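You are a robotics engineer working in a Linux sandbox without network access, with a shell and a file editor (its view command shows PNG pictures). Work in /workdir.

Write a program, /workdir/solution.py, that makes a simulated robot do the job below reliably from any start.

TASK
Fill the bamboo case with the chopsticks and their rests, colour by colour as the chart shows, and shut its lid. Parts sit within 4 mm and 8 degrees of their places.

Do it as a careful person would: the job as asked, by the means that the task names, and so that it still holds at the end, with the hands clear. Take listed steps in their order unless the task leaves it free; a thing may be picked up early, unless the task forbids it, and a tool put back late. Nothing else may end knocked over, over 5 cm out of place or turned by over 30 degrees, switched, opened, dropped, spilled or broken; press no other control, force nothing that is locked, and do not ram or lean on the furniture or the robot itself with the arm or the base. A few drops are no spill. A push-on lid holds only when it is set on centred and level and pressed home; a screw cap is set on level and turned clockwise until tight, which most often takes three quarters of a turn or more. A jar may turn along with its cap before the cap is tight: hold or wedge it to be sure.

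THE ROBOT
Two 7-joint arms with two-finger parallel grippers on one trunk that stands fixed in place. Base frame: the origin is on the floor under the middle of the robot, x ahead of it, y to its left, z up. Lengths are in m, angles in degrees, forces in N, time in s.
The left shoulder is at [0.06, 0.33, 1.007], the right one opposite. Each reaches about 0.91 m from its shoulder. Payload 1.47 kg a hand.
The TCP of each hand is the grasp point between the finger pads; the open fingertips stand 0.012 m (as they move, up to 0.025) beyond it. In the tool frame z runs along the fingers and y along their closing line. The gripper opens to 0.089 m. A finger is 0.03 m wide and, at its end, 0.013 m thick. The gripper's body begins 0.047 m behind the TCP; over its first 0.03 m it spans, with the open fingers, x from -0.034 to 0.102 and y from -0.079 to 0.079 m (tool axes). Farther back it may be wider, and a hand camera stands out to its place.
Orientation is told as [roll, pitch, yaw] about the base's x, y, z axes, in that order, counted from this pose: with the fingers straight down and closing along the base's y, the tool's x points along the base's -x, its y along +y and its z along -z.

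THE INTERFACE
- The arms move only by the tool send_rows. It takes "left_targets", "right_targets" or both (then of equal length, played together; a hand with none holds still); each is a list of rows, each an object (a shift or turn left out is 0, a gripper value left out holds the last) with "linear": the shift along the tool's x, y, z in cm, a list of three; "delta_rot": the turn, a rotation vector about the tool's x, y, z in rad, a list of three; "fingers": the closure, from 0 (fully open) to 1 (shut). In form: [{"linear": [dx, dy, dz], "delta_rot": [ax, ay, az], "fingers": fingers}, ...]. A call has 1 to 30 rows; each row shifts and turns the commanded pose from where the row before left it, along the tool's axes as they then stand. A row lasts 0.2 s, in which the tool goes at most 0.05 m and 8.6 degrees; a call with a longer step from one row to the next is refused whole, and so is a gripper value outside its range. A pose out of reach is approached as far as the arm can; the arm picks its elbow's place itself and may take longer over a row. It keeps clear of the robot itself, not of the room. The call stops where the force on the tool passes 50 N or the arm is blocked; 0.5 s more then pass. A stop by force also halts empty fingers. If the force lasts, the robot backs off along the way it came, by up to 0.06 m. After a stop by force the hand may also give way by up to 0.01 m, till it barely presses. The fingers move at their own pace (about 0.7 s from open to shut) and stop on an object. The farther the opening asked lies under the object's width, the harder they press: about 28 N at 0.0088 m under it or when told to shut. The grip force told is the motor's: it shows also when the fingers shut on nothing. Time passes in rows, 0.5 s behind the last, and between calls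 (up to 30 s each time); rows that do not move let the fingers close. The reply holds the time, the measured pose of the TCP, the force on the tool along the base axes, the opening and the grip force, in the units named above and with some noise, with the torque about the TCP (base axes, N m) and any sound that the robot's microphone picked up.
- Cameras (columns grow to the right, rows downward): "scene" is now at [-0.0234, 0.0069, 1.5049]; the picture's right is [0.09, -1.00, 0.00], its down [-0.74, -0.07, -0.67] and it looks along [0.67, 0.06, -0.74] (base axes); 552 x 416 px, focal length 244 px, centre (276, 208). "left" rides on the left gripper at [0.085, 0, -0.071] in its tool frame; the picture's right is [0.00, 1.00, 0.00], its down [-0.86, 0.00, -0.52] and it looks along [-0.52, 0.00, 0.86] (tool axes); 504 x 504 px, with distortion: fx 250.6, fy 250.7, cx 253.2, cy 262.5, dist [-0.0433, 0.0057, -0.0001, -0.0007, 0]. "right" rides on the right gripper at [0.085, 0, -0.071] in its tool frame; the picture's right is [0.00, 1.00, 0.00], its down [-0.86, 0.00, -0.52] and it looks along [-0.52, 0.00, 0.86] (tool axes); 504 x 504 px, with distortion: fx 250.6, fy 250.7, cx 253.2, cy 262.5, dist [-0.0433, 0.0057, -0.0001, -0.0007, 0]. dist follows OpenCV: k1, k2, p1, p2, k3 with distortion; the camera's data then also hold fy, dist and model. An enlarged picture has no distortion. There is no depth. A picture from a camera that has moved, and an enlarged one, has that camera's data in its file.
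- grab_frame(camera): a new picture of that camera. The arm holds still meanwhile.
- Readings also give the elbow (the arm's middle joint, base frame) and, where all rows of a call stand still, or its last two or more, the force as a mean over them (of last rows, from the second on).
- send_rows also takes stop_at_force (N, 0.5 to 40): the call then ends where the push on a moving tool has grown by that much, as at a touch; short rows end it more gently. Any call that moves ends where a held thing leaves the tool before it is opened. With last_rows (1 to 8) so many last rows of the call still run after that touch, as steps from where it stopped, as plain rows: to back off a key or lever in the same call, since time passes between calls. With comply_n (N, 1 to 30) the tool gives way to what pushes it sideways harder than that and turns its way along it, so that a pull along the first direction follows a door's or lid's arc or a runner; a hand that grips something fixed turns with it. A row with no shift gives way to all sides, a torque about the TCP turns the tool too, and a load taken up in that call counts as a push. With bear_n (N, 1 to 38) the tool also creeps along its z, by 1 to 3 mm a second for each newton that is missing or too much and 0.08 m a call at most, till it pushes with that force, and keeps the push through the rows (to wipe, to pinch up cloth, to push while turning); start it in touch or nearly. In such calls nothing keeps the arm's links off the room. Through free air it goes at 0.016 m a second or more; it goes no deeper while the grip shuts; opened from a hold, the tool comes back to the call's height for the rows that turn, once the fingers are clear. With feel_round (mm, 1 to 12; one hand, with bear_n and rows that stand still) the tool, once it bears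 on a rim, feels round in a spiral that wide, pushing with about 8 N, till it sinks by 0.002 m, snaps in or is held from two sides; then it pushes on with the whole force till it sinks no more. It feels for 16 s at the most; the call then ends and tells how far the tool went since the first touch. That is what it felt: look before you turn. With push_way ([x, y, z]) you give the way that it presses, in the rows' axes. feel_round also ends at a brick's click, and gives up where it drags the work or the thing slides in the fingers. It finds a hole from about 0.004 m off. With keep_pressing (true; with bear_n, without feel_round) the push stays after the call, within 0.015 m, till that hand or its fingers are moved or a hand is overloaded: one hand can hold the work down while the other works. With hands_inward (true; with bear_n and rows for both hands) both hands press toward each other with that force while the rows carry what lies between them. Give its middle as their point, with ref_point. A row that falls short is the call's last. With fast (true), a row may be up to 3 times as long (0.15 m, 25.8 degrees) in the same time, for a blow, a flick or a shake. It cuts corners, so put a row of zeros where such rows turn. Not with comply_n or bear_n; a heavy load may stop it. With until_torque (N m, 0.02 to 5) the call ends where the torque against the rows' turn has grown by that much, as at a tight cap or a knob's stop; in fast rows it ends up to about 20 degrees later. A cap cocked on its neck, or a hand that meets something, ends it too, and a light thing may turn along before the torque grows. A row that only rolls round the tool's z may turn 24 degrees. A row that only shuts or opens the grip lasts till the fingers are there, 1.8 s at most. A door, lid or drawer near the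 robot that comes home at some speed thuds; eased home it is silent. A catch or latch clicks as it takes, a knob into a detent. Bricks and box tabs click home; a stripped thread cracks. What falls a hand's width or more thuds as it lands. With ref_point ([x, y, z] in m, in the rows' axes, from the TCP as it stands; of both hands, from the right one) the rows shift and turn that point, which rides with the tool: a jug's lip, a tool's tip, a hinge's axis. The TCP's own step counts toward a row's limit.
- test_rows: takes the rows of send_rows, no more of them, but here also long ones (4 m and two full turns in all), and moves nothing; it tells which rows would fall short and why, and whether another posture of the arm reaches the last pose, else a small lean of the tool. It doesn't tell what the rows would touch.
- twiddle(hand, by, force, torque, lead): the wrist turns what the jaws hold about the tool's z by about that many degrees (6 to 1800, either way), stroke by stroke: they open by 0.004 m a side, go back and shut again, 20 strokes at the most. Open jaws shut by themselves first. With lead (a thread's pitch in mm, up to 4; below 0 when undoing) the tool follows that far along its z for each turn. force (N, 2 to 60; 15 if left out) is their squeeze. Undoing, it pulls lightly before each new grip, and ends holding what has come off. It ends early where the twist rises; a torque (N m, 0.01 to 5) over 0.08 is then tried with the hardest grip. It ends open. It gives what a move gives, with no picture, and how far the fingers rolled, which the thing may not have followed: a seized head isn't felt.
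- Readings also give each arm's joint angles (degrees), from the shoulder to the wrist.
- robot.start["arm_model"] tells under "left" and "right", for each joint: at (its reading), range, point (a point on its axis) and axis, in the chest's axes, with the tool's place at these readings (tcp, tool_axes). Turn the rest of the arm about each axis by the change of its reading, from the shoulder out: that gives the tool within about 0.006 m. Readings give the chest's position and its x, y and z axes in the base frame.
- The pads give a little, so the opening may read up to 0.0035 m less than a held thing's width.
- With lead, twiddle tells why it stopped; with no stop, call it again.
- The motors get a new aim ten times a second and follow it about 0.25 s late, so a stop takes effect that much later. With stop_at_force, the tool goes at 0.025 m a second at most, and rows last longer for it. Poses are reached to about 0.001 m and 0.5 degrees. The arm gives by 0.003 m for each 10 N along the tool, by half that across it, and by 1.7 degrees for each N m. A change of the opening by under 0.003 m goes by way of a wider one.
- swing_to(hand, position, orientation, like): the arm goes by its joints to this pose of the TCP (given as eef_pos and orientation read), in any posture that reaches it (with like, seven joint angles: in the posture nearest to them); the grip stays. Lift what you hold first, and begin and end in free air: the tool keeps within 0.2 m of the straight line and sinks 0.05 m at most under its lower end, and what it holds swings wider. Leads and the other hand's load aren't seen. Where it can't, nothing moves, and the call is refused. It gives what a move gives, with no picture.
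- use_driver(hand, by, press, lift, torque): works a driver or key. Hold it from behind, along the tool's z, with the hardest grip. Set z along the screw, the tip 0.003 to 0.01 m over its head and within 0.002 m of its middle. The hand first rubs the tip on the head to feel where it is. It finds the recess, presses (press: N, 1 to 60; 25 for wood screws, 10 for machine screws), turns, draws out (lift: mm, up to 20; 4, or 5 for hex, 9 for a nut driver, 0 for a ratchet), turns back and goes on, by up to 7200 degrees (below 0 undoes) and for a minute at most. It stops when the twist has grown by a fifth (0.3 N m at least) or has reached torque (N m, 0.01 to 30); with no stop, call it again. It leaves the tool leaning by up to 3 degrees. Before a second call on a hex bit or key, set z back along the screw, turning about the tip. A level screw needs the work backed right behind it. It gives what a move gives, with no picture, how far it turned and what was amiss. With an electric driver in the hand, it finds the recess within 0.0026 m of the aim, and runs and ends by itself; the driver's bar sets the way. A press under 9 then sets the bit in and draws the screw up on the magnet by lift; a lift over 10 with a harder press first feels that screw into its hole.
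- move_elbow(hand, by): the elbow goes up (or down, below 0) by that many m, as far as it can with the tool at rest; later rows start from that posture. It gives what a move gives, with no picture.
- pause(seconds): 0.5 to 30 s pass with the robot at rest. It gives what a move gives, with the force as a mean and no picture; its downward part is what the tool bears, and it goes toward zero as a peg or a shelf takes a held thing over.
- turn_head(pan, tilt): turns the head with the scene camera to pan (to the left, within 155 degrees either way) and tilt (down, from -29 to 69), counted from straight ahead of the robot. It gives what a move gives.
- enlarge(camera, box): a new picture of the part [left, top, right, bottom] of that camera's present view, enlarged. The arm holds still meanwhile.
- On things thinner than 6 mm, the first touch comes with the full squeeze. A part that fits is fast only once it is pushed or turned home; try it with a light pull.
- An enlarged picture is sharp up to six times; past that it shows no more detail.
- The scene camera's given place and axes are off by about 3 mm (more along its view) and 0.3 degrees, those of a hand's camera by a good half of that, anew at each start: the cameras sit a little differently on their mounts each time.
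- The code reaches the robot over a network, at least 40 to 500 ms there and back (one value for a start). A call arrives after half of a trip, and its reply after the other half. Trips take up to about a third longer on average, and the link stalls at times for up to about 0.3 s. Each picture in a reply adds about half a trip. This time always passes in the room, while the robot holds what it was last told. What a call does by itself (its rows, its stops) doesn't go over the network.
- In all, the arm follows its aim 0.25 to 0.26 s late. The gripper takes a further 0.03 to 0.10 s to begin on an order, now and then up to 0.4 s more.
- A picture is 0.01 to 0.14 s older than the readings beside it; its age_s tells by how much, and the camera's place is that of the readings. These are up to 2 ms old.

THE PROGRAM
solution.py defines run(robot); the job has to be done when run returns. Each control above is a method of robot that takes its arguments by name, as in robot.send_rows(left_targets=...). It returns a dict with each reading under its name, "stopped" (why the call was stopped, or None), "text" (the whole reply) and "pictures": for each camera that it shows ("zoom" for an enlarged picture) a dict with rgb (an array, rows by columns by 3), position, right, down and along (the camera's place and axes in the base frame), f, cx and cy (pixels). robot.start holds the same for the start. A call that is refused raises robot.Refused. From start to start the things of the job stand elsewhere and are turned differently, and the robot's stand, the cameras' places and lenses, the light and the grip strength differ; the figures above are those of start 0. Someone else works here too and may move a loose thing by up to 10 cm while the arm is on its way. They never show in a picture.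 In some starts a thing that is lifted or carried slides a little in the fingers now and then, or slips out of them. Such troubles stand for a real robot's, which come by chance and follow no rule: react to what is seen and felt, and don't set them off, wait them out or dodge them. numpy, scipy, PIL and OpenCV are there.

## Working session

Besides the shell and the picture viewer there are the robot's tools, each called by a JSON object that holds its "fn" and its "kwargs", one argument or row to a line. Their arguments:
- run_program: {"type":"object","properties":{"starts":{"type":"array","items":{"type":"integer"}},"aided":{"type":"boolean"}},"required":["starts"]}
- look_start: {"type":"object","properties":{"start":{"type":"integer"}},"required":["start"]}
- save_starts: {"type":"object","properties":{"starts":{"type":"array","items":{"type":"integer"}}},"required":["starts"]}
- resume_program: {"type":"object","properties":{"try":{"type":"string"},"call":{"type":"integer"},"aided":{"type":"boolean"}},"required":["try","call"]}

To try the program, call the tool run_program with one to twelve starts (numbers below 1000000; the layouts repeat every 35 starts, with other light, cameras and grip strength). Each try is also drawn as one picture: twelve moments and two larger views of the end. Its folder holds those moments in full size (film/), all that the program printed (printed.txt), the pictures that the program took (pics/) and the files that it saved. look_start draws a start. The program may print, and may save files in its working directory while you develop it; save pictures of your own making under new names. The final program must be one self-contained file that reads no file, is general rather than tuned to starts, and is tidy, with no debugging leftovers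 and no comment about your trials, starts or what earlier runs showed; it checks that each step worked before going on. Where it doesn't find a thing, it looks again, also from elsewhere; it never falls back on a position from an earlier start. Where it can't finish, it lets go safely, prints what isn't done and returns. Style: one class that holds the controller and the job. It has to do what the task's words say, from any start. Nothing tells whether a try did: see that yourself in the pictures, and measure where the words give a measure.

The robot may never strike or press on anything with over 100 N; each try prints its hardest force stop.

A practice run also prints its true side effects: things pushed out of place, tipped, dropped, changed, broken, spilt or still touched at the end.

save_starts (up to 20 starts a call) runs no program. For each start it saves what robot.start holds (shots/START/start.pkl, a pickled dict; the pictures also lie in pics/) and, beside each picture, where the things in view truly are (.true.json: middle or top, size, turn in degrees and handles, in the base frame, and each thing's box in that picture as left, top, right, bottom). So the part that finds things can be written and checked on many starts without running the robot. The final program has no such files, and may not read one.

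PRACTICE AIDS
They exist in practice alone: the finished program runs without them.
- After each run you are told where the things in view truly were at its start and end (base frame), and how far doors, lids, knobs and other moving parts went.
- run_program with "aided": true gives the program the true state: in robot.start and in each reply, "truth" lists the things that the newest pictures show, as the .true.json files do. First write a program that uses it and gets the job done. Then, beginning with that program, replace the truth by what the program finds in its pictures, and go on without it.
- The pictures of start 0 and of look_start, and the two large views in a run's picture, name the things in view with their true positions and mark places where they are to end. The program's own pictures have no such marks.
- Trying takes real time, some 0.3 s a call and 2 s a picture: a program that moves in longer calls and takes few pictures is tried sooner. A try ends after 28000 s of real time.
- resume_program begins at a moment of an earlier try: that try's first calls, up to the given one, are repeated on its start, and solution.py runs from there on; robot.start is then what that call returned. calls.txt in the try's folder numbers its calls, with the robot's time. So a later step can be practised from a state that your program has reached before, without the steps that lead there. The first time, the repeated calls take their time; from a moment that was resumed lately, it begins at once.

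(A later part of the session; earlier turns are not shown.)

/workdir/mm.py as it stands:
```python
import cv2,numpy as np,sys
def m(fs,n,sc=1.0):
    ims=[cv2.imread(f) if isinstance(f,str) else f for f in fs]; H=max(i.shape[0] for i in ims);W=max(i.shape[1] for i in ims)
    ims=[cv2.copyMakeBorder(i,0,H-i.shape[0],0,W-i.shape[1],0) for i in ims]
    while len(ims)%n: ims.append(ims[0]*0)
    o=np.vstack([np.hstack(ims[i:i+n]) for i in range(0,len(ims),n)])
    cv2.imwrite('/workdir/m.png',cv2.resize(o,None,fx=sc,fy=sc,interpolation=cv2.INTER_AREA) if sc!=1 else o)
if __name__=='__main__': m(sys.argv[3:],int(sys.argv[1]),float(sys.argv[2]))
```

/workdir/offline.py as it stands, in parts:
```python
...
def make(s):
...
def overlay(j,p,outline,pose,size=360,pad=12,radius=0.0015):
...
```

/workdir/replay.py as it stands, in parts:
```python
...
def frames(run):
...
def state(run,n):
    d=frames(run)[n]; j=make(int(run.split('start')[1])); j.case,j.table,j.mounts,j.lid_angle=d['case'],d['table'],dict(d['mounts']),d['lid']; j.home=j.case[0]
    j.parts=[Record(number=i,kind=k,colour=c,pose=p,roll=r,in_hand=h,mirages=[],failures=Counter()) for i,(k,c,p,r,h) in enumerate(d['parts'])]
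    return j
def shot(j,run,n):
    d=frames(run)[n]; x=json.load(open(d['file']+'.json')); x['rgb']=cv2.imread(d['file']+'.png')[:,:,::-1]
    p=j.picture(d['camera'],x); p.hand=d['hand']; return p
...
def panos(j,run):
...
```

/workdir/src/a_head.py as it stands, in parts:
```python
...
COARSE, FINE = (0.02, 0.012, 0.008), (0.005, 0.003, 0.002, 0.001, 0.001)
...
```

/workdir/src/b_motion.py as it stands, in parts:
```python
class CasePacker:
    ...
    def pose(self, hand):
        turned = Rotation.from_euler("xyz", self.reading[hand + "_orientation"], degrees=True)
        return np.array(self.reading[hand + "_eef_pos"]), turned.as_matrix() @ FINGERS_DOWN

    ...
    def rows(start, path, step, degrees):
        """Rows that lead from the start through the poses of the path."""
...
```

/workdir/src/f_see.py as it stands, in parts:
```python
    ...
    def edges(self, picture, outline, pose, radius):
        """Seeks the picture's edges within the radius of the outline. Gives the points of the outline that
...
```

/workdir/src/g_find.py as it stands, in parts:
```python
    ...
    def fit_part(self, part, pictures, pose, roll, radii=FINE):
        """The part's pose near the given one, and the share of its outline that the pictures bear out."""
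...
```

```bash
cd /workdir; cat src/g_find.py src/h_job.py
```

```text
    # ------------------------------------------------------------------ finding things

    def scan(self, picture, pattern, low, high, height, cell, degrees, count):
        """The level poses within an area, best first, at which the picture as seen from above shows the pattern."""
        xs, ys = (np.arange(a, b, cell) for a, b in zip(low, high))
        pixels = self.project(picture, np.stack(np.broadcast_arrays(xs[:, None], ys, height), -1))
        pad = int(0.25 / cell)
        views = {colour: np.pad(cv2.GaussianBlur(self.sample(picture.like[colour], pixels), (0, 0), 0.7), pad, mode="edge")
                 for colour, *_ in pattern}

        def mean(colour, stroke, yaw):
            points = line(stroke[:2], stroke[2:], 8 * cell / MM) * MM @ turn("z", yaw)[:2, :2].T
            cells = pad + np.round(points / cell).astype(int)
            return sum(views[colour][i:i + len(xs), k:k + len(ys)] for i, k in cells) / len(cells)

        best, yaws = np.zeros((2, len(xs), len(ys)), np.float32)
        for yaw in range(0, 360, degrees):
            score = 1.0
            for colour, stroke, *flanks in pattern:
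                contrast = mean(colour, stroke, yaw) - reduce(np.maximum, (mean(colour, flank, yaw) for flank in flanks))
                score = score * contrast.clip(0.02, 0.8)
            yaws[score > best] = yaw
            best = np.maximum(best, score)
        best = best ** (1 / len(pattern)) * ((pixels > 0) & (pixels < picture.rgb.shape[1::-1])).all(2)
        peaks = np.argwhere((best == cv2.dilate(best, np.ones((7, 7)))) & (best > 0.04))
        return [(best[i, k], (np.array([xs[i], ys[k], height]), turn("z", yaws[i, k])))
                for i, k in sorted(peaks, key=lambda peak: -best[tuple(peak)])[:count]]

    def spot_case(self, picture):
        """Seeks the case anywhere ahead, at any table height while that isn't known. Tells whether it was found."""
        heights = [self.table] if self.table else np.arange(0.6, 0.92, 0.04)
        guesses = [guess for height in heights
                   for guess in self.scan(picture, CASE_PATTERN, (0.2, -0.7), (1.0, 0.7), height + RIM, 0.006, 4, 3)]
        best = 0.45, self.case
        for (_, (p, R)), flip in product(sorted(guesses, key=lambda guess: -guess[0])[:4], (0, 180)):
            self.case = p - RIM * UP, R @ turn("z", flip)
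            for radii in (COARSE, FINE):
                self.case = self.fit([picture], self.case_outline, self.case, (0.03, 0.03, 0 if self.table else 0.03, 0, 0, 0.1), radii)
            best = max(best, (self.match([picture], self.case_outline, self.case), self.case), key=lambda result: result[0])
        self.place_case(best[1])
        return best[0] > 0.45

    def track_case(self, pictures, radii=FINE[1:], leeway=0.0003):
        """Trims the case's pose. Tells whether the pictures, the last above all, agree with it."""
        pose = self.fit(pictures, self.case_outline, self.case, (leeway, leeway, 0, 0, 0, 5 * leeway), radii)
        log('    case', np.round(1000 * self.to_case(pose[0]), 1), '%.2f' % angle_between(pose[1], self.case[1]), '%.2f' % self.match(pictures[-1:], self.case_outline, pose, 1.0))
        if self.match(pictures[-1:], self.case_outline, pose, doubt=1.0) < 0.55:
            return False
        self.place_case(pose)
        return True

    def place_case(self, pose):
        self.case = pose
        for slot in self.slots:
            if slot.part:
                slot.part.pose = self.seat(slot)

    def spot_lid(self, pictures):
        """Finds how far the lid stands open. Tells whether the pictures show it."""
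        shares = {degrees: self.match(pictures, self.lid_outline, self.lid_pose(degrees)) for degrees in np.arange(0, 135, 0.75)}
        degrees = max(shares, key=shares.get)
        log('    lid', degrees, '%.2f' % shares[degrees], 'shut %.2f' % shares[0])
        if shares[degrees] > 0.35:
            self.lid_angle = degrees
        return shares[degrees] > 0.35

    def colour_at(self, kind, pictures, pose):
        """The colour that the pictures show where a part of this kind would have its own, or None."""
        p, R = pose
        xs = np.linspace(BAND_START + 0.005, STICK_HALF - 0.005, 12) if kind == "chopstick" else np.linspace(-0.018, 0.018, 12)
        points = p + xs[:, None] * R[:, 0] + (0.001 if kind == "chopstick" else 0.006) * UP
        seen = np.concatenate([self.in_sight(picture, points) for picture in pictures])
        samples = {colour: np.concatenate([self.sample(picture.like[colour], self.project(picture, points[None]))[0] for picture in pictures])
                   for colour in COLOURS}
        likeness = {colour: np.percentile(samples[colour][seen], 70) if seen.any() else 0.0 for colour in COLOURS}
        log('        colours', np.round(list(likeness.values()), 2)) if 0 else 0
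        best = max(COLOURS, key=likeness.get)
        return best if likeness[best] > 0.08 else None

    def fit_part(self, part, pictures, pose, roll, radii=FINE):
        """The part's pose near the given one, and the share of its outline that the pictures bear out."""
        outline = partial(self.part_outline, part, roll)
        depth = len(pictures) > 1
        leeway = (0.01, 0.01, 0.005 * depth, 0, 0.05 * depth, 0.1) if part.kind == "chopstick" else (0.01, 0.01, 0.0005, 0, 0, 0.3)
        pose = self.fit(pictures, outline, pose, leeway, radii)
        share = self.match(pictures, outline, pose) * (1 if self.colour_at(part.kind, pictures, pose) == part.colour else 0.4)
        return Record(share=share, pose=pose, roll=roll)

    def best_stance(self, part, pictures, guess):
        """Tries the ways in which a part may lie that the first picture shows at the guess, the usual way first."""
        eye, (p, R) = self.station(pictures[0])[0], guess
        if part.kind == "chopstick":
            stances = [(self.table + height, 0) for height in (STICK_Z, BUTT_RADIUS, RIM + 0.002)]
        else:
            floors = [self.ground([p])[0]]
            floors += [self.table + height for height in (FLOOR, STICK_Z + BUTT_RADIUS) if floors[0] > self.table]
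            stances = [(floor + REST_HALF[2], roll) for roll, floor in product((0, 90, 180, 270), floors)]
        best = None
        for height, roll in stances:
            pose = eye + (p - eye) * (height - eye[2]) / (p[2] - eye[2]), R
            result = self.fit_part(part, pictures, pose, roll, (0.007,) + FINE)
            result.share -= 0.08 * (roll != 0)
            best = result if best is None or result.share > best.share else best
            if best.share > 0.85 or best.share < 0.15 or len(pictures) == 1:
                break
        return best

    def spot_part(self, part, pictures, low, high, need=0.7):
        """Seeks a part within an area, wherever no other part is known to lie. Tells whether it was found."""
        stick = part.kind == "chopstick"
        pattern = [(colour or part.colour, *strokes) for colour, *strokes in (STICK_PATTERN if stick else REST_PATTERN)]
        height = self.table + (STICK_Z if stick else REST_HALF[2])
        taken = [(other.kind, other.pose) for other in self.parts if other is not part and other.pose]
        best = Record(share=need, pose=None, roll=0)
        for picture in pictures:
            guesses = [guess for _, guess in self.scan(picture, pattern, low, high, height, 0.002, 2 if stick else 10, 60)
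                       if self.in_sight(picture, self.hallmark(part.kind, guess)[None] + 0.008 * UP)[0]
                       and not any(self.coincide((part.kind, guess), other) for other in taken)]
            for guess in guesses[:5]:
                result = self.best_stance(part, [picture] + [other for other in pictures if other is not picture], guess)
                result.share -= 0.2 * any(self.coincide((part.kind, result.pose), (part.kind, pose)) for pose in part.mirages)
                log('      guess', part.colour, part.kind, np.round(result.pose[0], 3), '%.2f' % result.share, result.roll)
                if result.share > best.share and not any(self.coincide((part.kind, result.pose), other) for other in taken):
                    best = result
                if best.share > 0.8:
                    break
            if best.share > 0.8:
                break
        part.pose, part.roll = best.pose, best.roll
        return part.pose is not None

    @staticmethod
    def hallmark(kind, pose):
        """The middle of a part's coloured piece."""
        return pose[0] + (kind == "chopstick") * (BAND_START + STICK_HALF) / 2 * pose[1][:, 0]

    def coincide(self, one, other):
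        """Whether the coloured pieces of two parts, each given as its kind and pose, are the same piece."""
        along, across, _ = abs((self.hallmark(*one) - self.hallmark(*other)) @ level_axes(other[1][1][:, 0]))
        return along < 0.025 and across < (0.007 if one[0] == other[0] == "chopstick" else 0.011)

    def spot_chart(self, picture):
        """Seeks the chart's column of five swatches. Gives their colours from the hinge on, and the column's place."""
        cell, (x, y, _) = 0.002, self.case[0]
        ys, zs = np.arange(y - 0.6, y + 0.6, cell), self.table + np.arange(0.45, -0.15, -cell)
        wall = np.stack(np.broadcast_arrays(x + 0.35, ys, zs[:, None]), -1)
        pixels = self.project(picture, wall)
        views = {colour: cv2.blur(self.sample(like, pixels), (7, 3)) for colour, like in picture.like.items()}
        best = 0.06, None
        for pitch, slant in product(np.arange(0.024, 0.052, 0.0015) / cell, np.linspace(-0.3, 0.3, 7)):
            def at(view, rows):
                return np.roll(view, (-round(rows * pitch), -round(rows * pitch * slant)), (0, 1))

            contrasts = np.array([views[c] - np.maximum(at(views[c], -0.5), at(views[c], 0.5)) for c in COLOURS])
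            swatches = contrasts.max(0).clip(0, 0.3) * (np.minimum(at(views["wood"], -0.5), at(views["wood"], 0.5)) > 0.35)
            score = np.prod([at(swatches, row) for row in range(-2, 3)], 0) ** 0.2
            spot = np.unravel_index(score.argmax(), score.shape)
            order = [COLOURS[at(contrasts.argmax(0), row)[spot]] for row in range(-2, 3)] if score[spot] > best[0] else []
            if len(set(order)) == len(COLOURS):
                eye = self.station(picture)[0]
                best = score[spot], (order, eye + (wall[spot] - eye) * (self.table + CHART_MIDDLE - eye[2]) / (wall[spot][2] - eye[2]))
        return best

    # ------------------------------------------------------------------ looking round

    def views(self, target, distance, count, hands=None, varied=False):
        """Pictures of the target from so many different places, taken by the nearest hand that can."""
        for hand in hands or sorted(HANDS, key=lambda hand: np.linalg.norm(self.shoulder[hand] - target)):
            spots = self.viewpoints(hand, target, distance, (20, 40) if varied else (20,))
            yaw = self.heading(hand, self.aim[hand])[1]
            chosen = [min(spots, key=lambda spot: spot.lean + abs(spot.yaw - yaw) / 4)] if spots else []
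            while 0 < len(chosen) < min(count, len(spots)):
                chosen.append(max(spots, key=lambda spot: min(
                    np.linalg.norm(spot.eye - other.eye) + (0.003 if varied else -0.0005) * angle_between(spot.pose[1], other.pose[1])
                    for other in chosen)))
            pictures = [self.snap(hand) for spot in sorted(chosen, key=lambda spot: spot.yaw) if self.travel(hand, spot.pose, 0.08)]
            if pictures:
                return pictures
        return []

    def overview(self):
        """The sharp scene picture of the work and the chart."""
        x, y, _ = self.case[0]
        return self.panorama([(x + ahead, y + side, self.table + height) for ahead, height in ((-0.25, 0), (0.35, 0.2)) for side in (-0.45, 0.45)])

    def regain_case(self):
        """Finds the case and its lid anew, from afar and then closely. Gives the pictures."""
        log('    REGAIN CASE')
        before = self.case[0]
        for _ in range(3):
            for hand in HANDS:
                self.park(hand)
            scene = self.overview()
            if self.track_case([scene], FINE, 0.003) or self.spot_case(scene):
                self.spot_lid([scene])
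                pictures = [scene] + self.views(self.from_case([0, -0.02, 0.01]), 0.25, 2)
                if self.track_case(pictures, FINE, 0.003):
                    self.spot_lid(pictures)
                    self.home = self.home + self.case[0] - before
                    return pictures
        raise RuntimeError("the case can't be found")

    def find_case(self):
        pan, tilt = self.robot.start["head pan, tilt"]
        for swing in 0, 30, -30:
            if swing:
                self.reading = self.robot.turn_head(pan=pan + swing, tilt=tilt)
            if self.spot_case(self.panorama()):
                self.table = self.case[0][2]
                return
        raise RuntimeError("the case can't be found")

    def calibrate(self, scene):
        """Learns from views of the case how the cameras sit on their mounts, and the height of the table."""
        pictures = [scene]
        for hand in HANDS:
            pictures += self.views(self.from_case([0, -0.02, 0.01]), 0.27, 4, hands=[hand], varied=True)
        for radii in COARSE[1:], FINE[1:]:
            self.case = self.fit(pictures, self.case_outline, self.case, (0.02, 0.02, 0.01, 0, 0, 0.1), radii, calibrate=True)
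        self.table = self.case[0][2]
        shares = [self.match([picture], self.case_outline, self.case) for picture in pictures]
        log('calibrated', np.round(shares, 2), np.round(1000 * self.case[0], 1), {c: np.round(1000 * m, 1) for c, m in self.mounts.items()})
        return min(shares[1:], default=0) > 0.6

    def read_chart(self, scene):
        _, chart = self.spot_chart(scene)
        for side in () if chart else (0.3, 0.0, -0.3):
            for picture in self.views(self.case[0] + [0.1, side, 0.1], 0.3, 4, varied=True):
                chart = chart or self.spot_chart(picture)[1]
            if chart:
                break
        else:
            if not chart:
                raise RuntimeError("the chart can't be read")
        order, (x, y, _) = chart
        self.far_edge = x - 0.02
        board = np.stack(np.broadcast_arrays(x, y + np.arange(-0.34, 0.45, 0.03)[:, None], self.table + np.arange(0, 0.28, 0.03)), -1)
        self.fixtures.append(self.balls(board, 0.025))
        self.slots = [Record(kind=kind, colour=colour, v=(2 - row) * ROW_PITCH + side * PAIR_HALF, part=None)
                      for row, colour in enumerate(order) for kind, side in (("chopstick", 1), ("chopstick", -1), ("rest", 0))]
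        log('chart', order, x, y)

    def find_parts(self, parts, pictures, need=0.7):
        y = self.case[0][1]
        for part in sorted(parts, key=lambda part: part.colour == "black"):
            if part.pose is None and self.spot_part(part, pictures, (self.far_edge - 0.6, y - 0.55), (self.far_edge, y + 0.55), need):
                log('  found', part.colour, part.kind, np.round(part.pose[0], 3), part.roll, self.err(part, part.pose))
                if self.is_racked(part) and not self.in_case(part.pose[0]):
                    p, R = part.pose
                    rails = [line((x, -0.02, 0.003), (x, 0.02, 0.003), 0.004) for x in (-RACK_RAIL, RACK_RAIL)]
                    self.fixtures.append(self.balls(p + np.vstack(rails) @ R.T, 0.003))
        return all(part.pose for part in parts)

    def search(self, parts, near):
        """Looks for lost parts: first near the given place, then for all loose parts all over the table."""
        x, y, _ = self.case[0]
        places = [(x + ahead, y + side) for ahead in (-0.05, -0.2, 0.1) for side in (0.27, -0.27, 0.0)]
        log('  SEARCH', [(part.colour, part.kind) for part in parts if not part.pose], near)
        if self.find_parts(parts, self.views(np.array([*near[:2], self.table]), 0.27, 2)):
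            return
        scene = self.regain_case()[0]
        if self.find_parts(parts, [scene]):
            return
        for place in places:
            pictures = self.views(np.array([*place, self.table]), 0.27, 2)
            self.drop_mirages(pictures)
            if self.find_parts(self.loose_parts(), pictures + [scene]):
                return

    def loose_parts(self):
        return [part for part in self.parts if all(slot.part is not part for slot in self.slots)]

    def drop_mirages(self, pictures):
        """Forgets the parts whose places the pictures show empty."""
        for part in self.loose_parts():
            if part.pose and any(self.in_sight(picture, self.part_balls(part)[:, :3] + 0.004 * UP).all() for picture in pictures):
                if self.fit_part(part, pictures, part.pose, part.roll).share < 0.3:
                    log('  GONE', part.colour, part.kind)
                    part.pose = None

    def survey(self):
        for hand in HANDS:
            self.unfold(hand)
        self.find_case()
        for _ in range(3):
            scene = self.overview()
            self.mounts = {camera: np.zeros(6) for camera in self.mounts}
            if self.track_case([scene], FINE, 0.005) or self.spot_case(scene):
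                self.spot_lid([scene])
                if not self.slots:
                    self.read_chart(scene)
                if self.calibrate(scene):
                    break
            for hand in HANDS:
                self.park(hand)
        else:
            raise RuntimeError("the cameras don't agree on where the case is")
        self.home = self.case[0]
        pictures = [scene]
        for side in -0.27, 0.27:
            pictures += self.views(self.case[0] + [-0.02, side, 0], 0.3, 2)
        self.spot_lid(pictures)
        if not self.find_parts(self.parts, pictures):
            self.search(self.parts, self.case[0])

    # ------------------------------------------------------------------ the job

    def is_seated(self, part, slot):
        (p, R), (q, S) = part.pose, self.seat(slot)
        along, across, height = abs((p - q) @ S)
        slant = R[:, 0] @ S
        if part.kind == "chopstick":
            return along < 0.003 and across < 0.0025 and height < 0.0025 and slant[0] > np.cos(np.radians(1.3))
        return not part.roll and along < 0.003 and across < 0.003 and height < 0.002 and abs(slant[0]) > np.cos(np.radians(6))

    def fill(self, slot):
        """Brings a part of the slot's kind and colour to sit in it."""
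        last = None
        for _ in range(10):
            parts = [part for part in self.loose_parts() if (part.kind, part.colour) == (slot.kind, slot.colour)]
            if not all(part.pose for part in parts):
                self.search(parts, self.pose(last.hand)[0] if last else self.case[0])
            parts = [part for part in parts if part.pose]
            for part in parts:
                if self.is_seated(part, slot):
                    slot.part, part.pose = part, self.seat(slot)
                    log('  SEATED')
                    return
            if not parts:
                return
            parts = [part for part in parts if self.in_case(part.pose[0]) or (last and part is last.part)] or parts
            seat = self.seat(slot)
            plans = [plan for plan in (self.plan_next(part, seat) for part in parts) if plan]
            if not plans:
                shift = self.plan_room(parts[0], slot)
                log('  ROOM', shift)
                if shift is None:
                    return
                self.slide_case(shift)
                continue
            last = plan = max(plans, key=lambda plan: (plan.seat is not seat, plan.cost))
            log(slot.colour, slot.kind, '%.3f' % slot.v, plan.hand, 'cost %.1f' % plan.cost, plan.grip.name, 'pitch %.0f' % np.degrees(np.arcsin(plan.grip.pose[1][0, 2])), 'rolls', plan.pick.roll, plan.drop.roll, 'direct' if plan.seat is seat else 'STOPOVER', 'clock', self.reading['clock'], '%.0f' % (time.time() - T0), 'droop %.3f' % self.droop(plan.hand))
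            if self.droop(plan.hand) > 0.03:
                self.park(plan.hand)
            if self.take(plan) and self.put(plan):
                hover = self.aim[plan.hand]
                self.examine(plan.hand, plan.part, [hover, self.aside(plan.hand, plan.part, hover, plan.grip.width + 0.0035)])

    def inspect(self):
        """Looks over the filled case and takes back the slots whose parts aren't seen in them."""
        pictures = [picture for u in (-0.09, 0.06) for picture in self.views(self.from_case([u, -0.02, 0.01]), 0.22, 2)]
        if not self.track_case(pictures):
            pictures = self.regain_case()
        for slot in self.slots:
            if slot.part: log('  inspect', slot.colour, slot.kind, '%.2f' % self.fit_seat(slot.part, pictures, self.seat(slot)).share, '%.2f' % self.fit_part(slot.part, pictures, self.seat(slot), 0).share, self.err(slot.part, self.seat(slot)))
            if slot.part and self.fit_seat(slot.part, pictures, self.seat(slot)).share < 0.35:
                part, slot.part = slot.part, None
                self.spot_part(part, pictures, self.case[0][:2] - 0.3, self.case[0][:2] + 0.3)

    def pack(self):
        for _ in range(3):
            for slot in self.slots:
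                if not slot.part:
                    self.fill(slot)
            self.inspect()
            missing = ["%s %s" % (slot.colour, slot.kind) for slot in self.slots if not slot.part]
            if not missing:
                return
        raise RuntimeError("not in its place: " + ", ".join(missing))

    def do_job(self):
        try:
            self.survey()
            self.pack()
            self.shut_lid()
            print("Done: the case is packed and its lid is shut.")
        except (RuntimeError, self.robot.Refused) as trouble:
            log('NOT DONE', trouble)
            print("Not done: %s. %d of %d parts are packed and the lid isn't shut."
                  % (trouble, len(self.parts) - len(self.loose_parts()), len(self.parts)))
        for hand in HANDS:
            if self.held[hand]:
                self.set_down(hand)
        for hand in HANDS if self.case else ():
            self.park(hand)
```

```bash
cd /workdir; cat dev_d.py ed.py mk.sh; cat t_sv.py replay.py; ps aux | grep python | head; cat /tmp/bash_jobs.1000/5059f1f2c22d/stdout
```

```text
import time, traceback, pickle
_DUMP = open('dump.pkl', 'wb')
T0 = time.time()
_LOG = open('log.txt', 'w')
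def log(*a):
    print(*a, file=_LOG, flush=True)

def sound(r):
    return [l for l in r['text'].split('\n') if 'heard' in l.lower()]

class Dev(CasePacker):
    things = []
    count = 0
    def snap(self, camera):
        r = self.robot.grab_frame(camera=camera)
        t = r.get('truth') or []
        self.things = t['things'] if isinstance(t, dict) else t
        p = self.picture(camera, r["pictures"][camera])
        pickle.dump(dict(n=self.count, camera=camera, eye=p.eye, hand=p.hand, case=self.case, table=self.table, mounts=dict(self.mounts), lid=self.lid_angle,
                         parts=[(q.kind, q.colour, q.pose, q.roll, q.in_hand if self.held.get(camera) is q else None) for q in self.parts], things=self.things), _DUMP); _DUMP.flush()
        log('      #%d' % self.count); self.count += 1
        return p
    def err(self, part, pose):
        name = part.colour + (' chopstick' if part.kind == 'chopstick' else ' chopstick rest')
        c = [t for t in self.things if t['name'] == name]
        if not c: return ''
        t = min(c, key=lambda t: np.linalg.norm(np.array(t['centre']) - pose[0]))
        y = np.degrees(np.arctan2(pose[1][1, 0], pose[1][0, 0]))
        return 'TRUE-est %s yaw %.1f tilt %s z %s' % (np.round(1000 * (np.array(t['centre']) - pose[0]) @ level_axes(pose[1][:, 0]), 1), (t['yaw'] - y + 90) % 180 - 90, t['tilt'], t['foot_top_z'])

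def run(robot):
    np.set_printoptions(suppress=True, linewidth=250)
    try:
        Dev(robot).do_job()
    except Exception:
        log(traceback.format_exc())
    log('END %.0f' % (time.time() - T0))
def sub(f,a,b):
    f='/workdir/src/'+[x for x in __import__('os').listdir('/workdir/src') if x.startswith(f)][0]
    s=open(f).read(); assert s.count(a)==1,(f,a,s.count(a)); open(f,'w').write(s.replace(a,b))
def cut(f,start,end,new):
    f='/workdir/src/'+[x for x in __import__('os').listdir('/workdir/src') if x.startswith(f)][0]
    s=open(f).read(); assert s.count(start)==1,(f,start); i=s.index(start); k=s.index(end,i+1) if end else len(s)
    open(f,'w').write(s[:i]+new+s[k:])
cd /workdir; cat src/*.py ${1:-dev_d.py} > solution.py; python -c "import solution" ; rm -f log.txt dump.pkl
from replay import *
import offline
for run in [r.split('/')[-1] for r in sorted(glob.glob(f'/workdir/runs/{sys.argv[1]}_start*'))]:
    s=int(run.split('start')[1]); n=max(i for i,d in enumerate(frames(run)) if all(p[2] is None for p in d['parts']))
    j=state(run,n); P=[next(panos(j,run))]+[shot(j,run,k) for k in range(8,n+1)]
    T=make(s).parts; j.fixtures=[]; G=[]; t0=time.time()
    offline.log=lambda *a: G.append(a) if 'guess' in a[0] else None
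    L=[l for l in open(f'runs/{run}/log.txt') if l.startswith('chart')][0]; j.far_edge=float(L.split()[-2])-0.02
    j.find_parts(j.parts,P); o=[]
    for g in G:
        e=min(np.linalg.norm(t.pose[0]-g[3]) for t in T if (t.colour,t.kind)==g[1:3])
        if e>0.006 and float(g[4])>0.3 or e<=0.006 and (float(g[4])<0.8 or g[5]): o.append('%s%s:%s%s r%d'%(g[1],g[2][0],'FALSE' if e>0.006 else '',g[4],g[5]))
    print(s,len(P),'%.0fs'%(time.time()-t0),'missing',[(p.colour,p.kind) for p in j.parts if not p.pose],o)
from offline import *
import mm,re
_C={}
def frames(run):
    if run not in _C:
        D=[];f=open(f'/workdir/runs/{run}/dump.pkl','rb')
        while True:
            try: D.append(pickle.load(f))
            except EOFError: break
        fs=[x[:-4] for x in sorted(glob.glob(f'/workdir/runs/{run}/pics/*_[lr]*.png')) if '/000_' not in x]
        k=0
        for d in D:
            while k<len(fs) and np.linalg.norm(np.array(json.load(open(fs[k]+'.json'))['position'])-d['eye'])>3e-4: k+=1
            d['file']=fs[k] if k<len(fs) else None; k+=1
        _C[run]=D
    return _C[run]
def state(run,n):
    d=frames(run)[n]; j=make(int(run.split('start')[1])); j.case,j.table,j.mounts,j.lid_angle=d['case'],d['table'],dict(d['mounts']),d['lid']; j.home=j.case[0]
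    j.parts=[Record(number=i,kind=k,colour=c,pose=p,roll=r,in_hand=h,mirages=[],failures=Counter()) for i,(k,c,p,r,h) in enumerate(d['parts'])]
    return j
def shot(j,run,n):
    d=frames(run)[n]; x=json.load(open(d['file']+'.json')); x['rgb']=cv2.imread(d['file']+'.png')[:,:,::-1]
    p=j.picture(d['camera'],x); p.hand=d['hand']; return p
def true_pose(run,n,kind,colour,near):
    name=colour+(' chopstick' if kind=='chopstick' else ' chopstick rest')
    c=[t for t in frames(run)[n]['things'] if t['name']==name]
    return min(c,key=lambda t:np.linalg.norm(np.array(t['centre'])-near)) if c else None
def panos(j,run):
    fs=[x[:-4] for x in sorted(glob.glob(f'/workdir/runs/{run}/pics/*.png')) if '/000_' not in x]; out=[]
    def rd(f): x=json.load(open(f+'.json')); x['rgb']=cv2.imread(f+'.png')[:,:,::-1]; return x
    for i,f in enumerate(fs):
        if f.endswith('scene') and i+1<len(fs) and fs[i+1].endswith('zoom'):
            D={'scene':rd(f)}; k=i+1
            while k<len(fs) and fs[k].endswith('zoom'): D['tile%d'%k]=rd(fs[k]); k+=1
            yield pano(j,D)
agent     4430  0.0  0.0   4320  2592 ?        S    11:17   0:00 grep python
```

```bash
cd /workdir; sleep 60; cat /tmp/bash_jobs.1000/5059f1f2c22d/stdout; kill -- -$(cat /tmp/bash_jobs.1000/5059f1f2c22d/pid); cat offline.py; cat t_plan.py t5.py t_ex.py
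```

```text
1015 5 67s missing [] ['greenc:0.76 r0', 'greenc:0.76 r0', 'greenc:0.76 r0', 'blackc:FALSE0.72 r0', 'blackr:FALSE0.96 r0']
1020 5 136s missing [('black', 'chopstick')] ['greenc:0.77 r0', 'greenc:0.77 r0', 'greenc:0.77 r0', 'greenc:0.78 r0', 'greenc:FALSE0.32 r0', 'greenc:FALSE0.50 r0', 'greenc:FALSE0.34 r0', 'bluec:FALSE0.67 r0', 'blackc:0.69 r0', 'blackc:FALSE0.56 r0', 'blackc:FALSE0.46 r0', 'blackc:0.69 r0', 'blackc:0.69 r0', 'blackc:FALSE0.33 r0']
1023 5 111s missing [('green', 'chopstick'), ('green', 'chopstick')] ['greenc:0.56 r0', 'greenc:0.56 r0', 'greenc:0.57 r0', 'greenc:0.57 r0', 'greenc:0.60 r0', 'greenc:0.56 r0', 'greenc:0.56 r0', 'greenc:0.57 r0', 'greenc:0.57 r0', 'greenc:0.60 r0', 'blackc:FALSE0.48 r0', 'blackc:FALSE0.78 r0', 'blackr:FALSE0.54 r0', 'blackr:FALSE0.48 r0', 'blackr:FALSE0.38 r0', 'blackr:FALSE0.44 r180', 'blackr:FALSE0.50 r0']
1027 5 194s missing [] ['yellowc:0.72 r0', 'yellowc:0.72 r0', 'yellowc:0.73 r0', 'yellowc:FALSE0.38 r0', 'greenc:0.78 r0', 'greenc:FALSE0.42 r0', 'greenc:FALSE0.36 r0', 'greenc:0.78 r0', 'greenc:FALSE0.36 r0', 'greenc:0.78 r0', 'greenc:FALSE0.37 r0', 'greenc:FALSE0.37 r0', 'greenc:FALSE0.59 r0', 'bluec:0.75 r0', 'bluec:0.76 r0', 'bluec:FALSE0.31 r0', 'bluec:FALSE0.33 r0', 'bluec:FALSE0.40 r0', 'blackc:0.75 r0', 'blackc:0.74 r0', 'blackc:0.73 r0', 'blackc:FALSE0.55 r0', 'blackc:0.74 r0', 'blackc:FALSE0.38 r0', 'blackc:0.75 r0', 'blackc:FALSE0.60 r0', 'blackc:0.74 r0', 'blackc:0.73 r0', 'blackc:FALSE0.55 r0', 'blackc:0.74 r0', 'blackc:FALSE0.38 r0', 'blackc:FALSE0.51 r0', 'blackr:0.57 r90', 'b
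1034 5 53s missing [('black', 'rest')] ['blackr:0.67 r0', 'blackr:FALSE0.37 r0', 'blackr:FALSE0.39 r0', 'blackr:0.69 r0', 'blackr:FALSE0.35 r0', 'blackr:FALSE0.42 r0', 'blackr:FALSE0.49 r270', 'blackr:FALSE0.55 r0', 'blackr:FALSE0.50 r180', 'blackr:FALSE0.47 r0', 'blackr:FALSE0.37 r0', 'blackr:FALSE0.38 r0', 'blackr:FALSE0.45 r0', 'blackr:FALSE0.48 r0', 'blackr:FALSE0.39 r0', 'blackr:FALSE0.39 r0']
1045 5 44s missing [] ['bluec:0.79 r0', 'blackc:FALSE0.33 r0', 'blackr:0.66 r90', 'blackr:FALSE0.35 r0', 'blackr:FALSE0.44 r0', 'blackr:FALSE0.67 r180', 'blackr:FALSE0.52 r0']
out 37 share,al,ac,z,pitch mean [ 0.94 -0.06 -0.09 -0.05  0.01] sd [0.09 0.6  0.49 0.43 0.02] min [ 0.65 -1.55 -1.38 -1.05 -0.  ] max [1.   1.64 0.83 0.83 0.1 ]
in  26 share,al,ac,z,pitch mean [ 0.97  0.07 -0.   -0.24 -0.04] sd [0.05 0.54 0.36 0.39 0.16] min [ 0.79 -1.09 -0.91 -1.17 -0.3 ] max [1.   1.36 0.94 0.64 0.4 ]
high 2 share,al,ac,z,pitch mean [ 0.85  2.93 -0.32 -1.64  0.1 ] sd [0.01 0.74 0.09 0.34 0.1 ] min [ 0.84  2.19 -0.42 -1.97 -0.  ] max [ 0.87  3.66 -0.23 -1.3   0.2 ]
out 74 share,al,ac,z,pitch mean [ 0.94 -0.07 -0.01  0.33  0.17] sd [0.04 0.33 0.28 0.59 0.22] min [ 0.85 -1.43 -0.51 -1.31 -0.37] max [1.   0.68 0.95 2.18 1.19]
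in  63 share,al,ac,z,pitch mean [ 0.89 -0.1  -0.01  0.14 -0.06] sd [0.07 0.49 0.38 0.88 0.32] min [ 0.71 -1.02 -0.86 -1.79 -1.39] max [1.   1.97 0.71 2.33 0.6 ]
high 22 share,al,ac,z,pitch mean [ 0.84  0.11  0.03 -0.09  2.21] sd [0.09 0.46 0.36 1.06 1.12] min [ 0.65 -1.16 -0.7  -1.88  1.09] max [0.97 1.03 0.68 1.46 7.09]
import sys,pickle,json,time,types,glob,numpy as np
np.set_printoptions(suppress=True,linewidth=200,precision=2)
def log(*a): pass
def sound(r): return []
exec(''.join(open(f).read() for f in sorted(glob.glob('/workdir/src/*.py'))))
class Rob: pass
def truth(s):
    T={}
    for c in ['scene','left','right']:
        for t in json.load(open(f'/workdir/shots/{s%35}/pics/000_{c}.true.json'))['things']: T[(t['name'],tuple(t['centre']))]=t
    return [t for t in T.values() if 'yaw' in t and 'lid' not in t['name']]
def make(s):
    r=Rob(); r.start=pickle.load(open(f'/workdir/shots/{s%35}/start.pkl','rb')); j=CasePacker(r); j.table=0.74; j.parts=[]
    for t in truth(s):
        c=np.array(t['centre']); R=turn('z',t['yaw'])
        if 'case' in t['name']: j.case=(np.array([c[0],c[1],0.74]),R)
        elif t['name'].split()[0] in COLOURS:
            kind='rest' if t['name'].endswith('rest') else 'chopstick'; c[2]=0.7485 if kind=='rest' else 0.758
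            j.parts.append(Record(number=len(j.parts),kind=kind,colour=t['name'].split()[0],pose=(c,R),roll=0,mirages=[],failures=Counter()))
            if kind=='chopstick':
                for e in (-1,1): j.fixtures.append(j.balls(c+line((e*RACK_RAIL,-0.014,0.003),(e*RACK_RAIL,0.014,0.003),0.004)@R.T,0.003))
    j.slots=[Record(kind=k,colour=c,v=(2-r)*ROW_PITCH+sd*PAIR_HALF,part=None) for r,c in enumerate(COLOURS) for k,sd in (('chopstick',1),('chopstick',-1),('rest',0))]
    j.home=j.case[0]; return j
def yaw(R): return np.degrees(np.arctan2(R[1,0],R[0,0]))
def pic(j,name,d):
    p=j.picture(name.split('_')[0] if name[0] in 'lr' else 'scene',d); p.hand=d.get('hand'); return p
def pano(j,D):
    w=D['scene']; canvas=cv2.resize(np.float32(w['rgb']),None,fx=3,fy=3,interpolation=cv2.INTER_CUBIC); base=canvas.copy()
    for k in D:
        if not k.startswith('tile'): continue
        z=D[k]; sc=3*w['f']/z['f']; sh=[3*w[c]-sc*(z[c]-0.5)-0.5 for c in('cx','cy')]
        l,t=int(sh[0])+2,int(sh[1])+2; r,b=l+548,t+412
        sharp=cv2.warpAffine(np.float32(z['rgb']),np.column_stack([sc*np.eye(2),sh]),(r,b),flags=cv2.INTER_CUBIC,borderMode=cv2.BORDER_REPLICATE)[t:,l:]
        reg=canvas[t:b,l:r]; reg[:]=sharp*np.median((reg+1)/(sharp.clip(0)+1))
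    return j.picture('scene',{**w,'rgb':canvas.clip(0,255),**{k:3*w[k] for k in('f','cx','cy')}})
def overlay(j,p,outline,pose,size=360,pad=12,radius=0.0015):
    E=j.edges(p,outline,pose,radius); P,g,m=E.points,E.gradient,E.miss
    if not len(P): return np.zeros((size,size,3),np.uint8)
    u=j.project(p,P); c=(u.min(0)+u.max(0))/2; sc=size/((u.max(0)-u.min(0)).max()+2*pad)
    im=cv2.warpAffine(p.rgb.astype(np.uint8)[:,:,::-1],np.column_stack([sc*np.eye(2),size/2-sc*(c-0.5)-0.5]),(size,size),flags=cv2.INTER_CUBIC)
    for q,e,gg in zip((u-c)*sc+size/2-0.5,m,g):
        ok=abs(e)<max(0.0008*np.linalg.norm(gg),1.0)
        cv2.circle(im,tuple(np.round(q*16).astype(int)),18,(255,255,0) if ok else (255,0,255),-1,cv2.LINE_AA,4)
    return im
CasePacker.err=lambda *a:''
from offline import *
for s in [int(a) for a in sys.argv[1:]]:
    j=make(s); t0=time.time(); o=[]; last=None
    for slot in j.slots:
        for it in range(4):
            seat=j.seat(slot); seated=[x.part for x in j.slots]
            P=[j.plan_next(p,seat) for p in j.parts if (p.kind,p.colour)==(slot.kind,slot.colour) and not any(p is q for q in seated)]
            P=[p for p in P if p]
            if not P:
                sh=j.plan_room([p for p in j.parts if (p.kind,p.colour)==(slot.kind,slot.colour) and p not in seated][0],slot)
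                if sh is not None: o.append('SLIDE%s'%(sh@j.case[1]*100)[:2].round()); j.place_case((j.case[0]+sh,j.case[1])); continue
                o.append('NONE:%s%s'%(slot.colour,slot.kind[0])); break
            p=max(P,key=lambda p:p.cost+20*(p.seat is not seat)+100*(it>0 and p.part is last)); last=p.part
            old=p.part.pose
            (j.vacated.append(old[0]) if slot.kind=='rest' else j.racked.append(old)) if it==0 else 0
            p.part.pose=p.seat
            o.append('%s%s%.0f'%('' if p.seat is seat else 'via%s'%np.round(j.to_case(p.seat[0])[:2],2),p.hand[0],p.cost))
            if p.seat is seat: slot.part=p.part; break
    print(s,'%.0fs'%(time.time()-t0),' '.join(o),flush=True)
from replay import *
def setup(run,n,si,hand,name,pr,dr,stop=None):
    j=state(run,n); pose=frames(run)[n]['hand'][0]
    part=min([p for p in j.parts if p.pose and p.kind=='chopstick'],key=lambda p:np.linalg.norm(p.pose[0]-(pose[0]+0.06*pose[1][:,2])))
    g=min([g for g in j.grips(part) if g.name==name],key=lambda g:angle_between(j.hand_pose(part.pose,g,pr)[1],pose[1]))
    pick=j.hand_pose(part.pose,g,pr); start=j.backed(j.backed(pick,0,0.012),0.04)
    part.in_hand=pick[1].T@(part.pose[0]-pick[0]),pick[1].T@part.pose[1]@turn('x',pr)
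    goal=j.backed(j.hand_pose(j.seat(j.slots[si]),g,dr),0,0.032); balls=j.obstacles(without=part)
    return j,hand,start,goal,g.width,balls,j.load(part)
C=[setup('018_start1034',90,10,'left',(0,0.0),-10,21),setup('018_start1020',28,3,'left',(180,0.0),-27,0),setup('018_start1023',34,13,'right',(0,0.0),-10,21),setup('018_start1023',50,4,'left',(180,-0.025),-27,28)]
for j,hand,a,b,w,balls,load in C:
    t=time.time(); r=j.route(hand,a,b,w,balls,load)
    print(hand,a[0],b[0],'yaw',j.heading(hand,a)[1],j.heading(hand,b)[1],'room',1000*j.clearance(hand,a,w,balls,load),1000*j.clearance(hand,b,w,balls,load),r and len(r),'%.1f s'%(time.time()-t))
    if not r: print(np.array([1000*j.clearance(hand,p,w,balls,load) for p in j.blend(hand,a,b)]).round())
# replays all examine() fits of a run and scores them against the truth
from replay import *
def events(run):
    L=open(f'/workdir/runs/{run}/log.txt').read().split('\n'); out=[]; ids=[]
    for l in L:
        if l.startswith('      #'): ids.append(int(l.strip()[1:]))
        elif l.startswith('    examine') and len(ids)>=2: out.append((ids[-1],ids[-2],l.split()[1],l.split()[2],'seat' in prev)); ids=[]
        elif not l.startswith(('    case','    seat','    parked','    swung','    MOVE')): ids=[]
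        prev=l
    return out
def cases(runs,kind):
    for run in runs:
        for n,m,colour,k,incase in events(run):
            if k!=kind: continue
            j=state(run,n); P=[shot(j,run,n),shot(j,run,m)]
            c=[p for p in j.parts if p.kind==k and p.colour==colour and p.pose]
            if not c: continue
            part=min(c,key=lambda p:np.linalg.norm(p.pose[0]-P[0].hand[0][0])+np.linalg.norm(p.pose[0]-P[1].hand[0][0])-(0.03 if j.in_case(p.pose[0]) and abs(p.pose[0]-min((j.seat(s)[0] for s in j.slots),key=lambda q:np.linalg.norm(q-p.pose[0]))).max()>1e-6 else 0))
            t=true_pose(run,n,k,colour,part.pose[0])
            if t and np.linalg.norm(np.array(t['centre'])-part.pose[0])<0.008: yield run,n,j,P,part,t,incase
if __name__=='__main__':
    kind=sys.argv[1]; runs=[r.split('/')[-1] for r in sorted(glob.glob(f'/workdir/runs/{sys.argv[2]}_start*'))]
    rows=[]
    for run,n,j,P,part,t,incase in cases(runs,kind):
        r=j.fit_part(part,P,part.pose,0,(0.007,)+FINE); p,R=r.pose
        top=t['foot_top_z'][1]; high=top>(0.7645 if kind=='chopstick' else 0.7635)
        c=np.array(t['centre'])
        if not high: c[2]=0.758 if kind=='chopstick' else (0.754 if top>0.76 else 0.7485)
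        e=1000*(p-c); e[2]+=1000*(0.74-j.table)
        rows.append((int(run.split('start')[1]),n,incase,high,r.share,*e,np.degrees(np.arcsin(-R[2,0])),*R[:2,0],*(1000*j.to_case(p)-[0,0,0]),COLOURS.index(part.colour)))
    A=np.array(rows,float); 
    for s in set(A[:,0]): k=A[:,0]==s; A[k,5:7]-=np.median(A[k,5:7],0)
    al=A[:,5]*A[:,9]+A[:,6]*A[:,10]; ac=-A[:,5]*A[:,10]+A[:,6]*A[:,9]
    X=np.column_stack([A[:,4],al,ac,A[:,7],A[:,8]])
    for name,k in (('out',(A[:,2]==0)&(A[:,3]==0)),('in ',(A[:,2]==1)&(A[:,3]==0)),('high',A[:,3]==1)):
        if k.any(): print(name,k.sum(),'share,al,ac,z,pitch mean',X[k].mean(0),'sd',X[k].std(0),'min',X[k].min(0),'max',X[k].max(0))
    bad=(A[:,3]==0)&((abs(X[:,1:4]).max(1)>2.2)|(abs(X[:,4])>1.1))
    for a,x in zip(A[bad],X[bad]): print(a[[0,1,2,-1]].astype(int),x)bash: kill: (-4323) - No such process
```

```bash
cd /workdir; cat > t6.py <<'E'
from replay import *
run='018_start'+sys.argv[1]; s=int(sys.argv[1]); n=max(i for i,d in enumerate(frames(run)) if all(p[2] is None for p in d['parts']))
j=state(run,n); P=[next(panos(j,run))]+[shot(j,run,k) for k in range(8,n+1)]
T=make(s).parts; rows=[]
for t in [t for t in T if (t.colour,t.kind[0])==(sys.argv[2],sys.argv[3])][:1]:
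    r=j.fit_part(t,P,t.pose,0,(0.007,)+FINE); print(r.share,1000*(r.pose[0]-t.pose[0]))
    ol=partial(j.part_outline,t,0)
    for p in P:
        E=j.edges(p,ol,r.pose,0.0015); good=abs(E.miss)<np.maximum(0.001*np.linalg.norm(E.gradient,axis=1),1.0)
        print(p.camera,{c:(int(good[E.colours==c].sum()),int((E.colours==c).sum())) for c in set(E.colours)})
    rows.append(np.hstack([overlay(j,p,ol,r.pose,size=500) for p in P if len(j.edges(p,ol,r.pose,0.0015).points)]))
cv2.imwrite('m.png',np.vstack(rows))
E
python t6.py 1023 green c
```

```text
0.5833333333333334 [-0.25 -0.01 -0.84]
scene {np.str_('wood'): (33, 34), np.str_('green'): (0, 18)}
right {}
right {}
left {np.str_('wood'): (35, 36), np.str_('green'): (28, 30)}
left {np.str_('wood'): (12, 12)}
```

View /workdir/m.png

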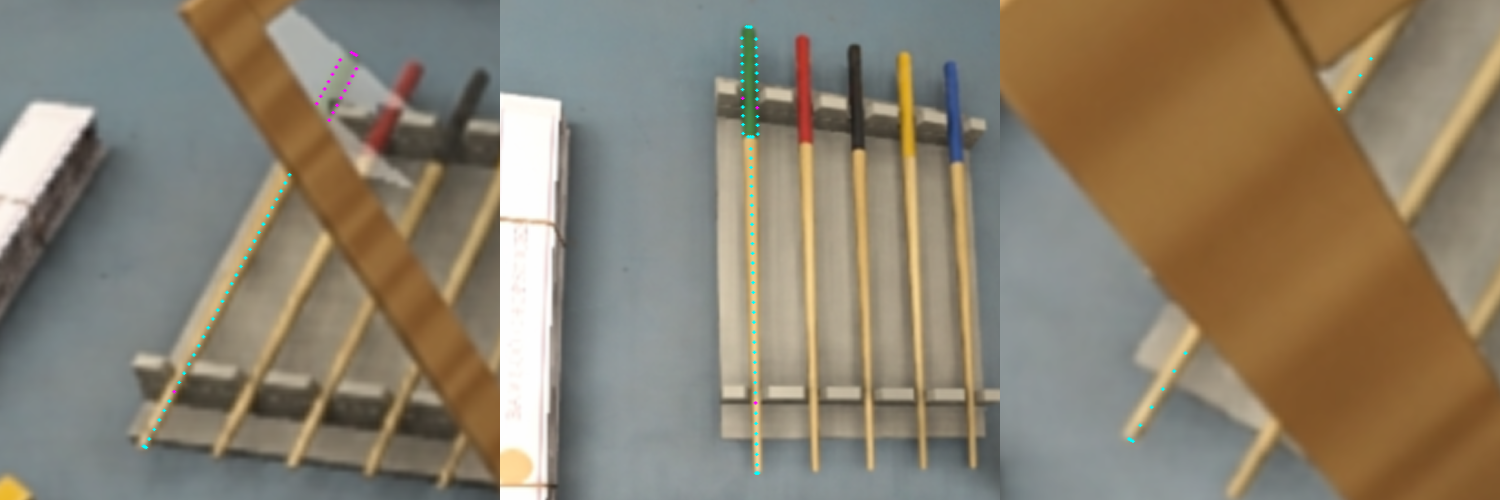

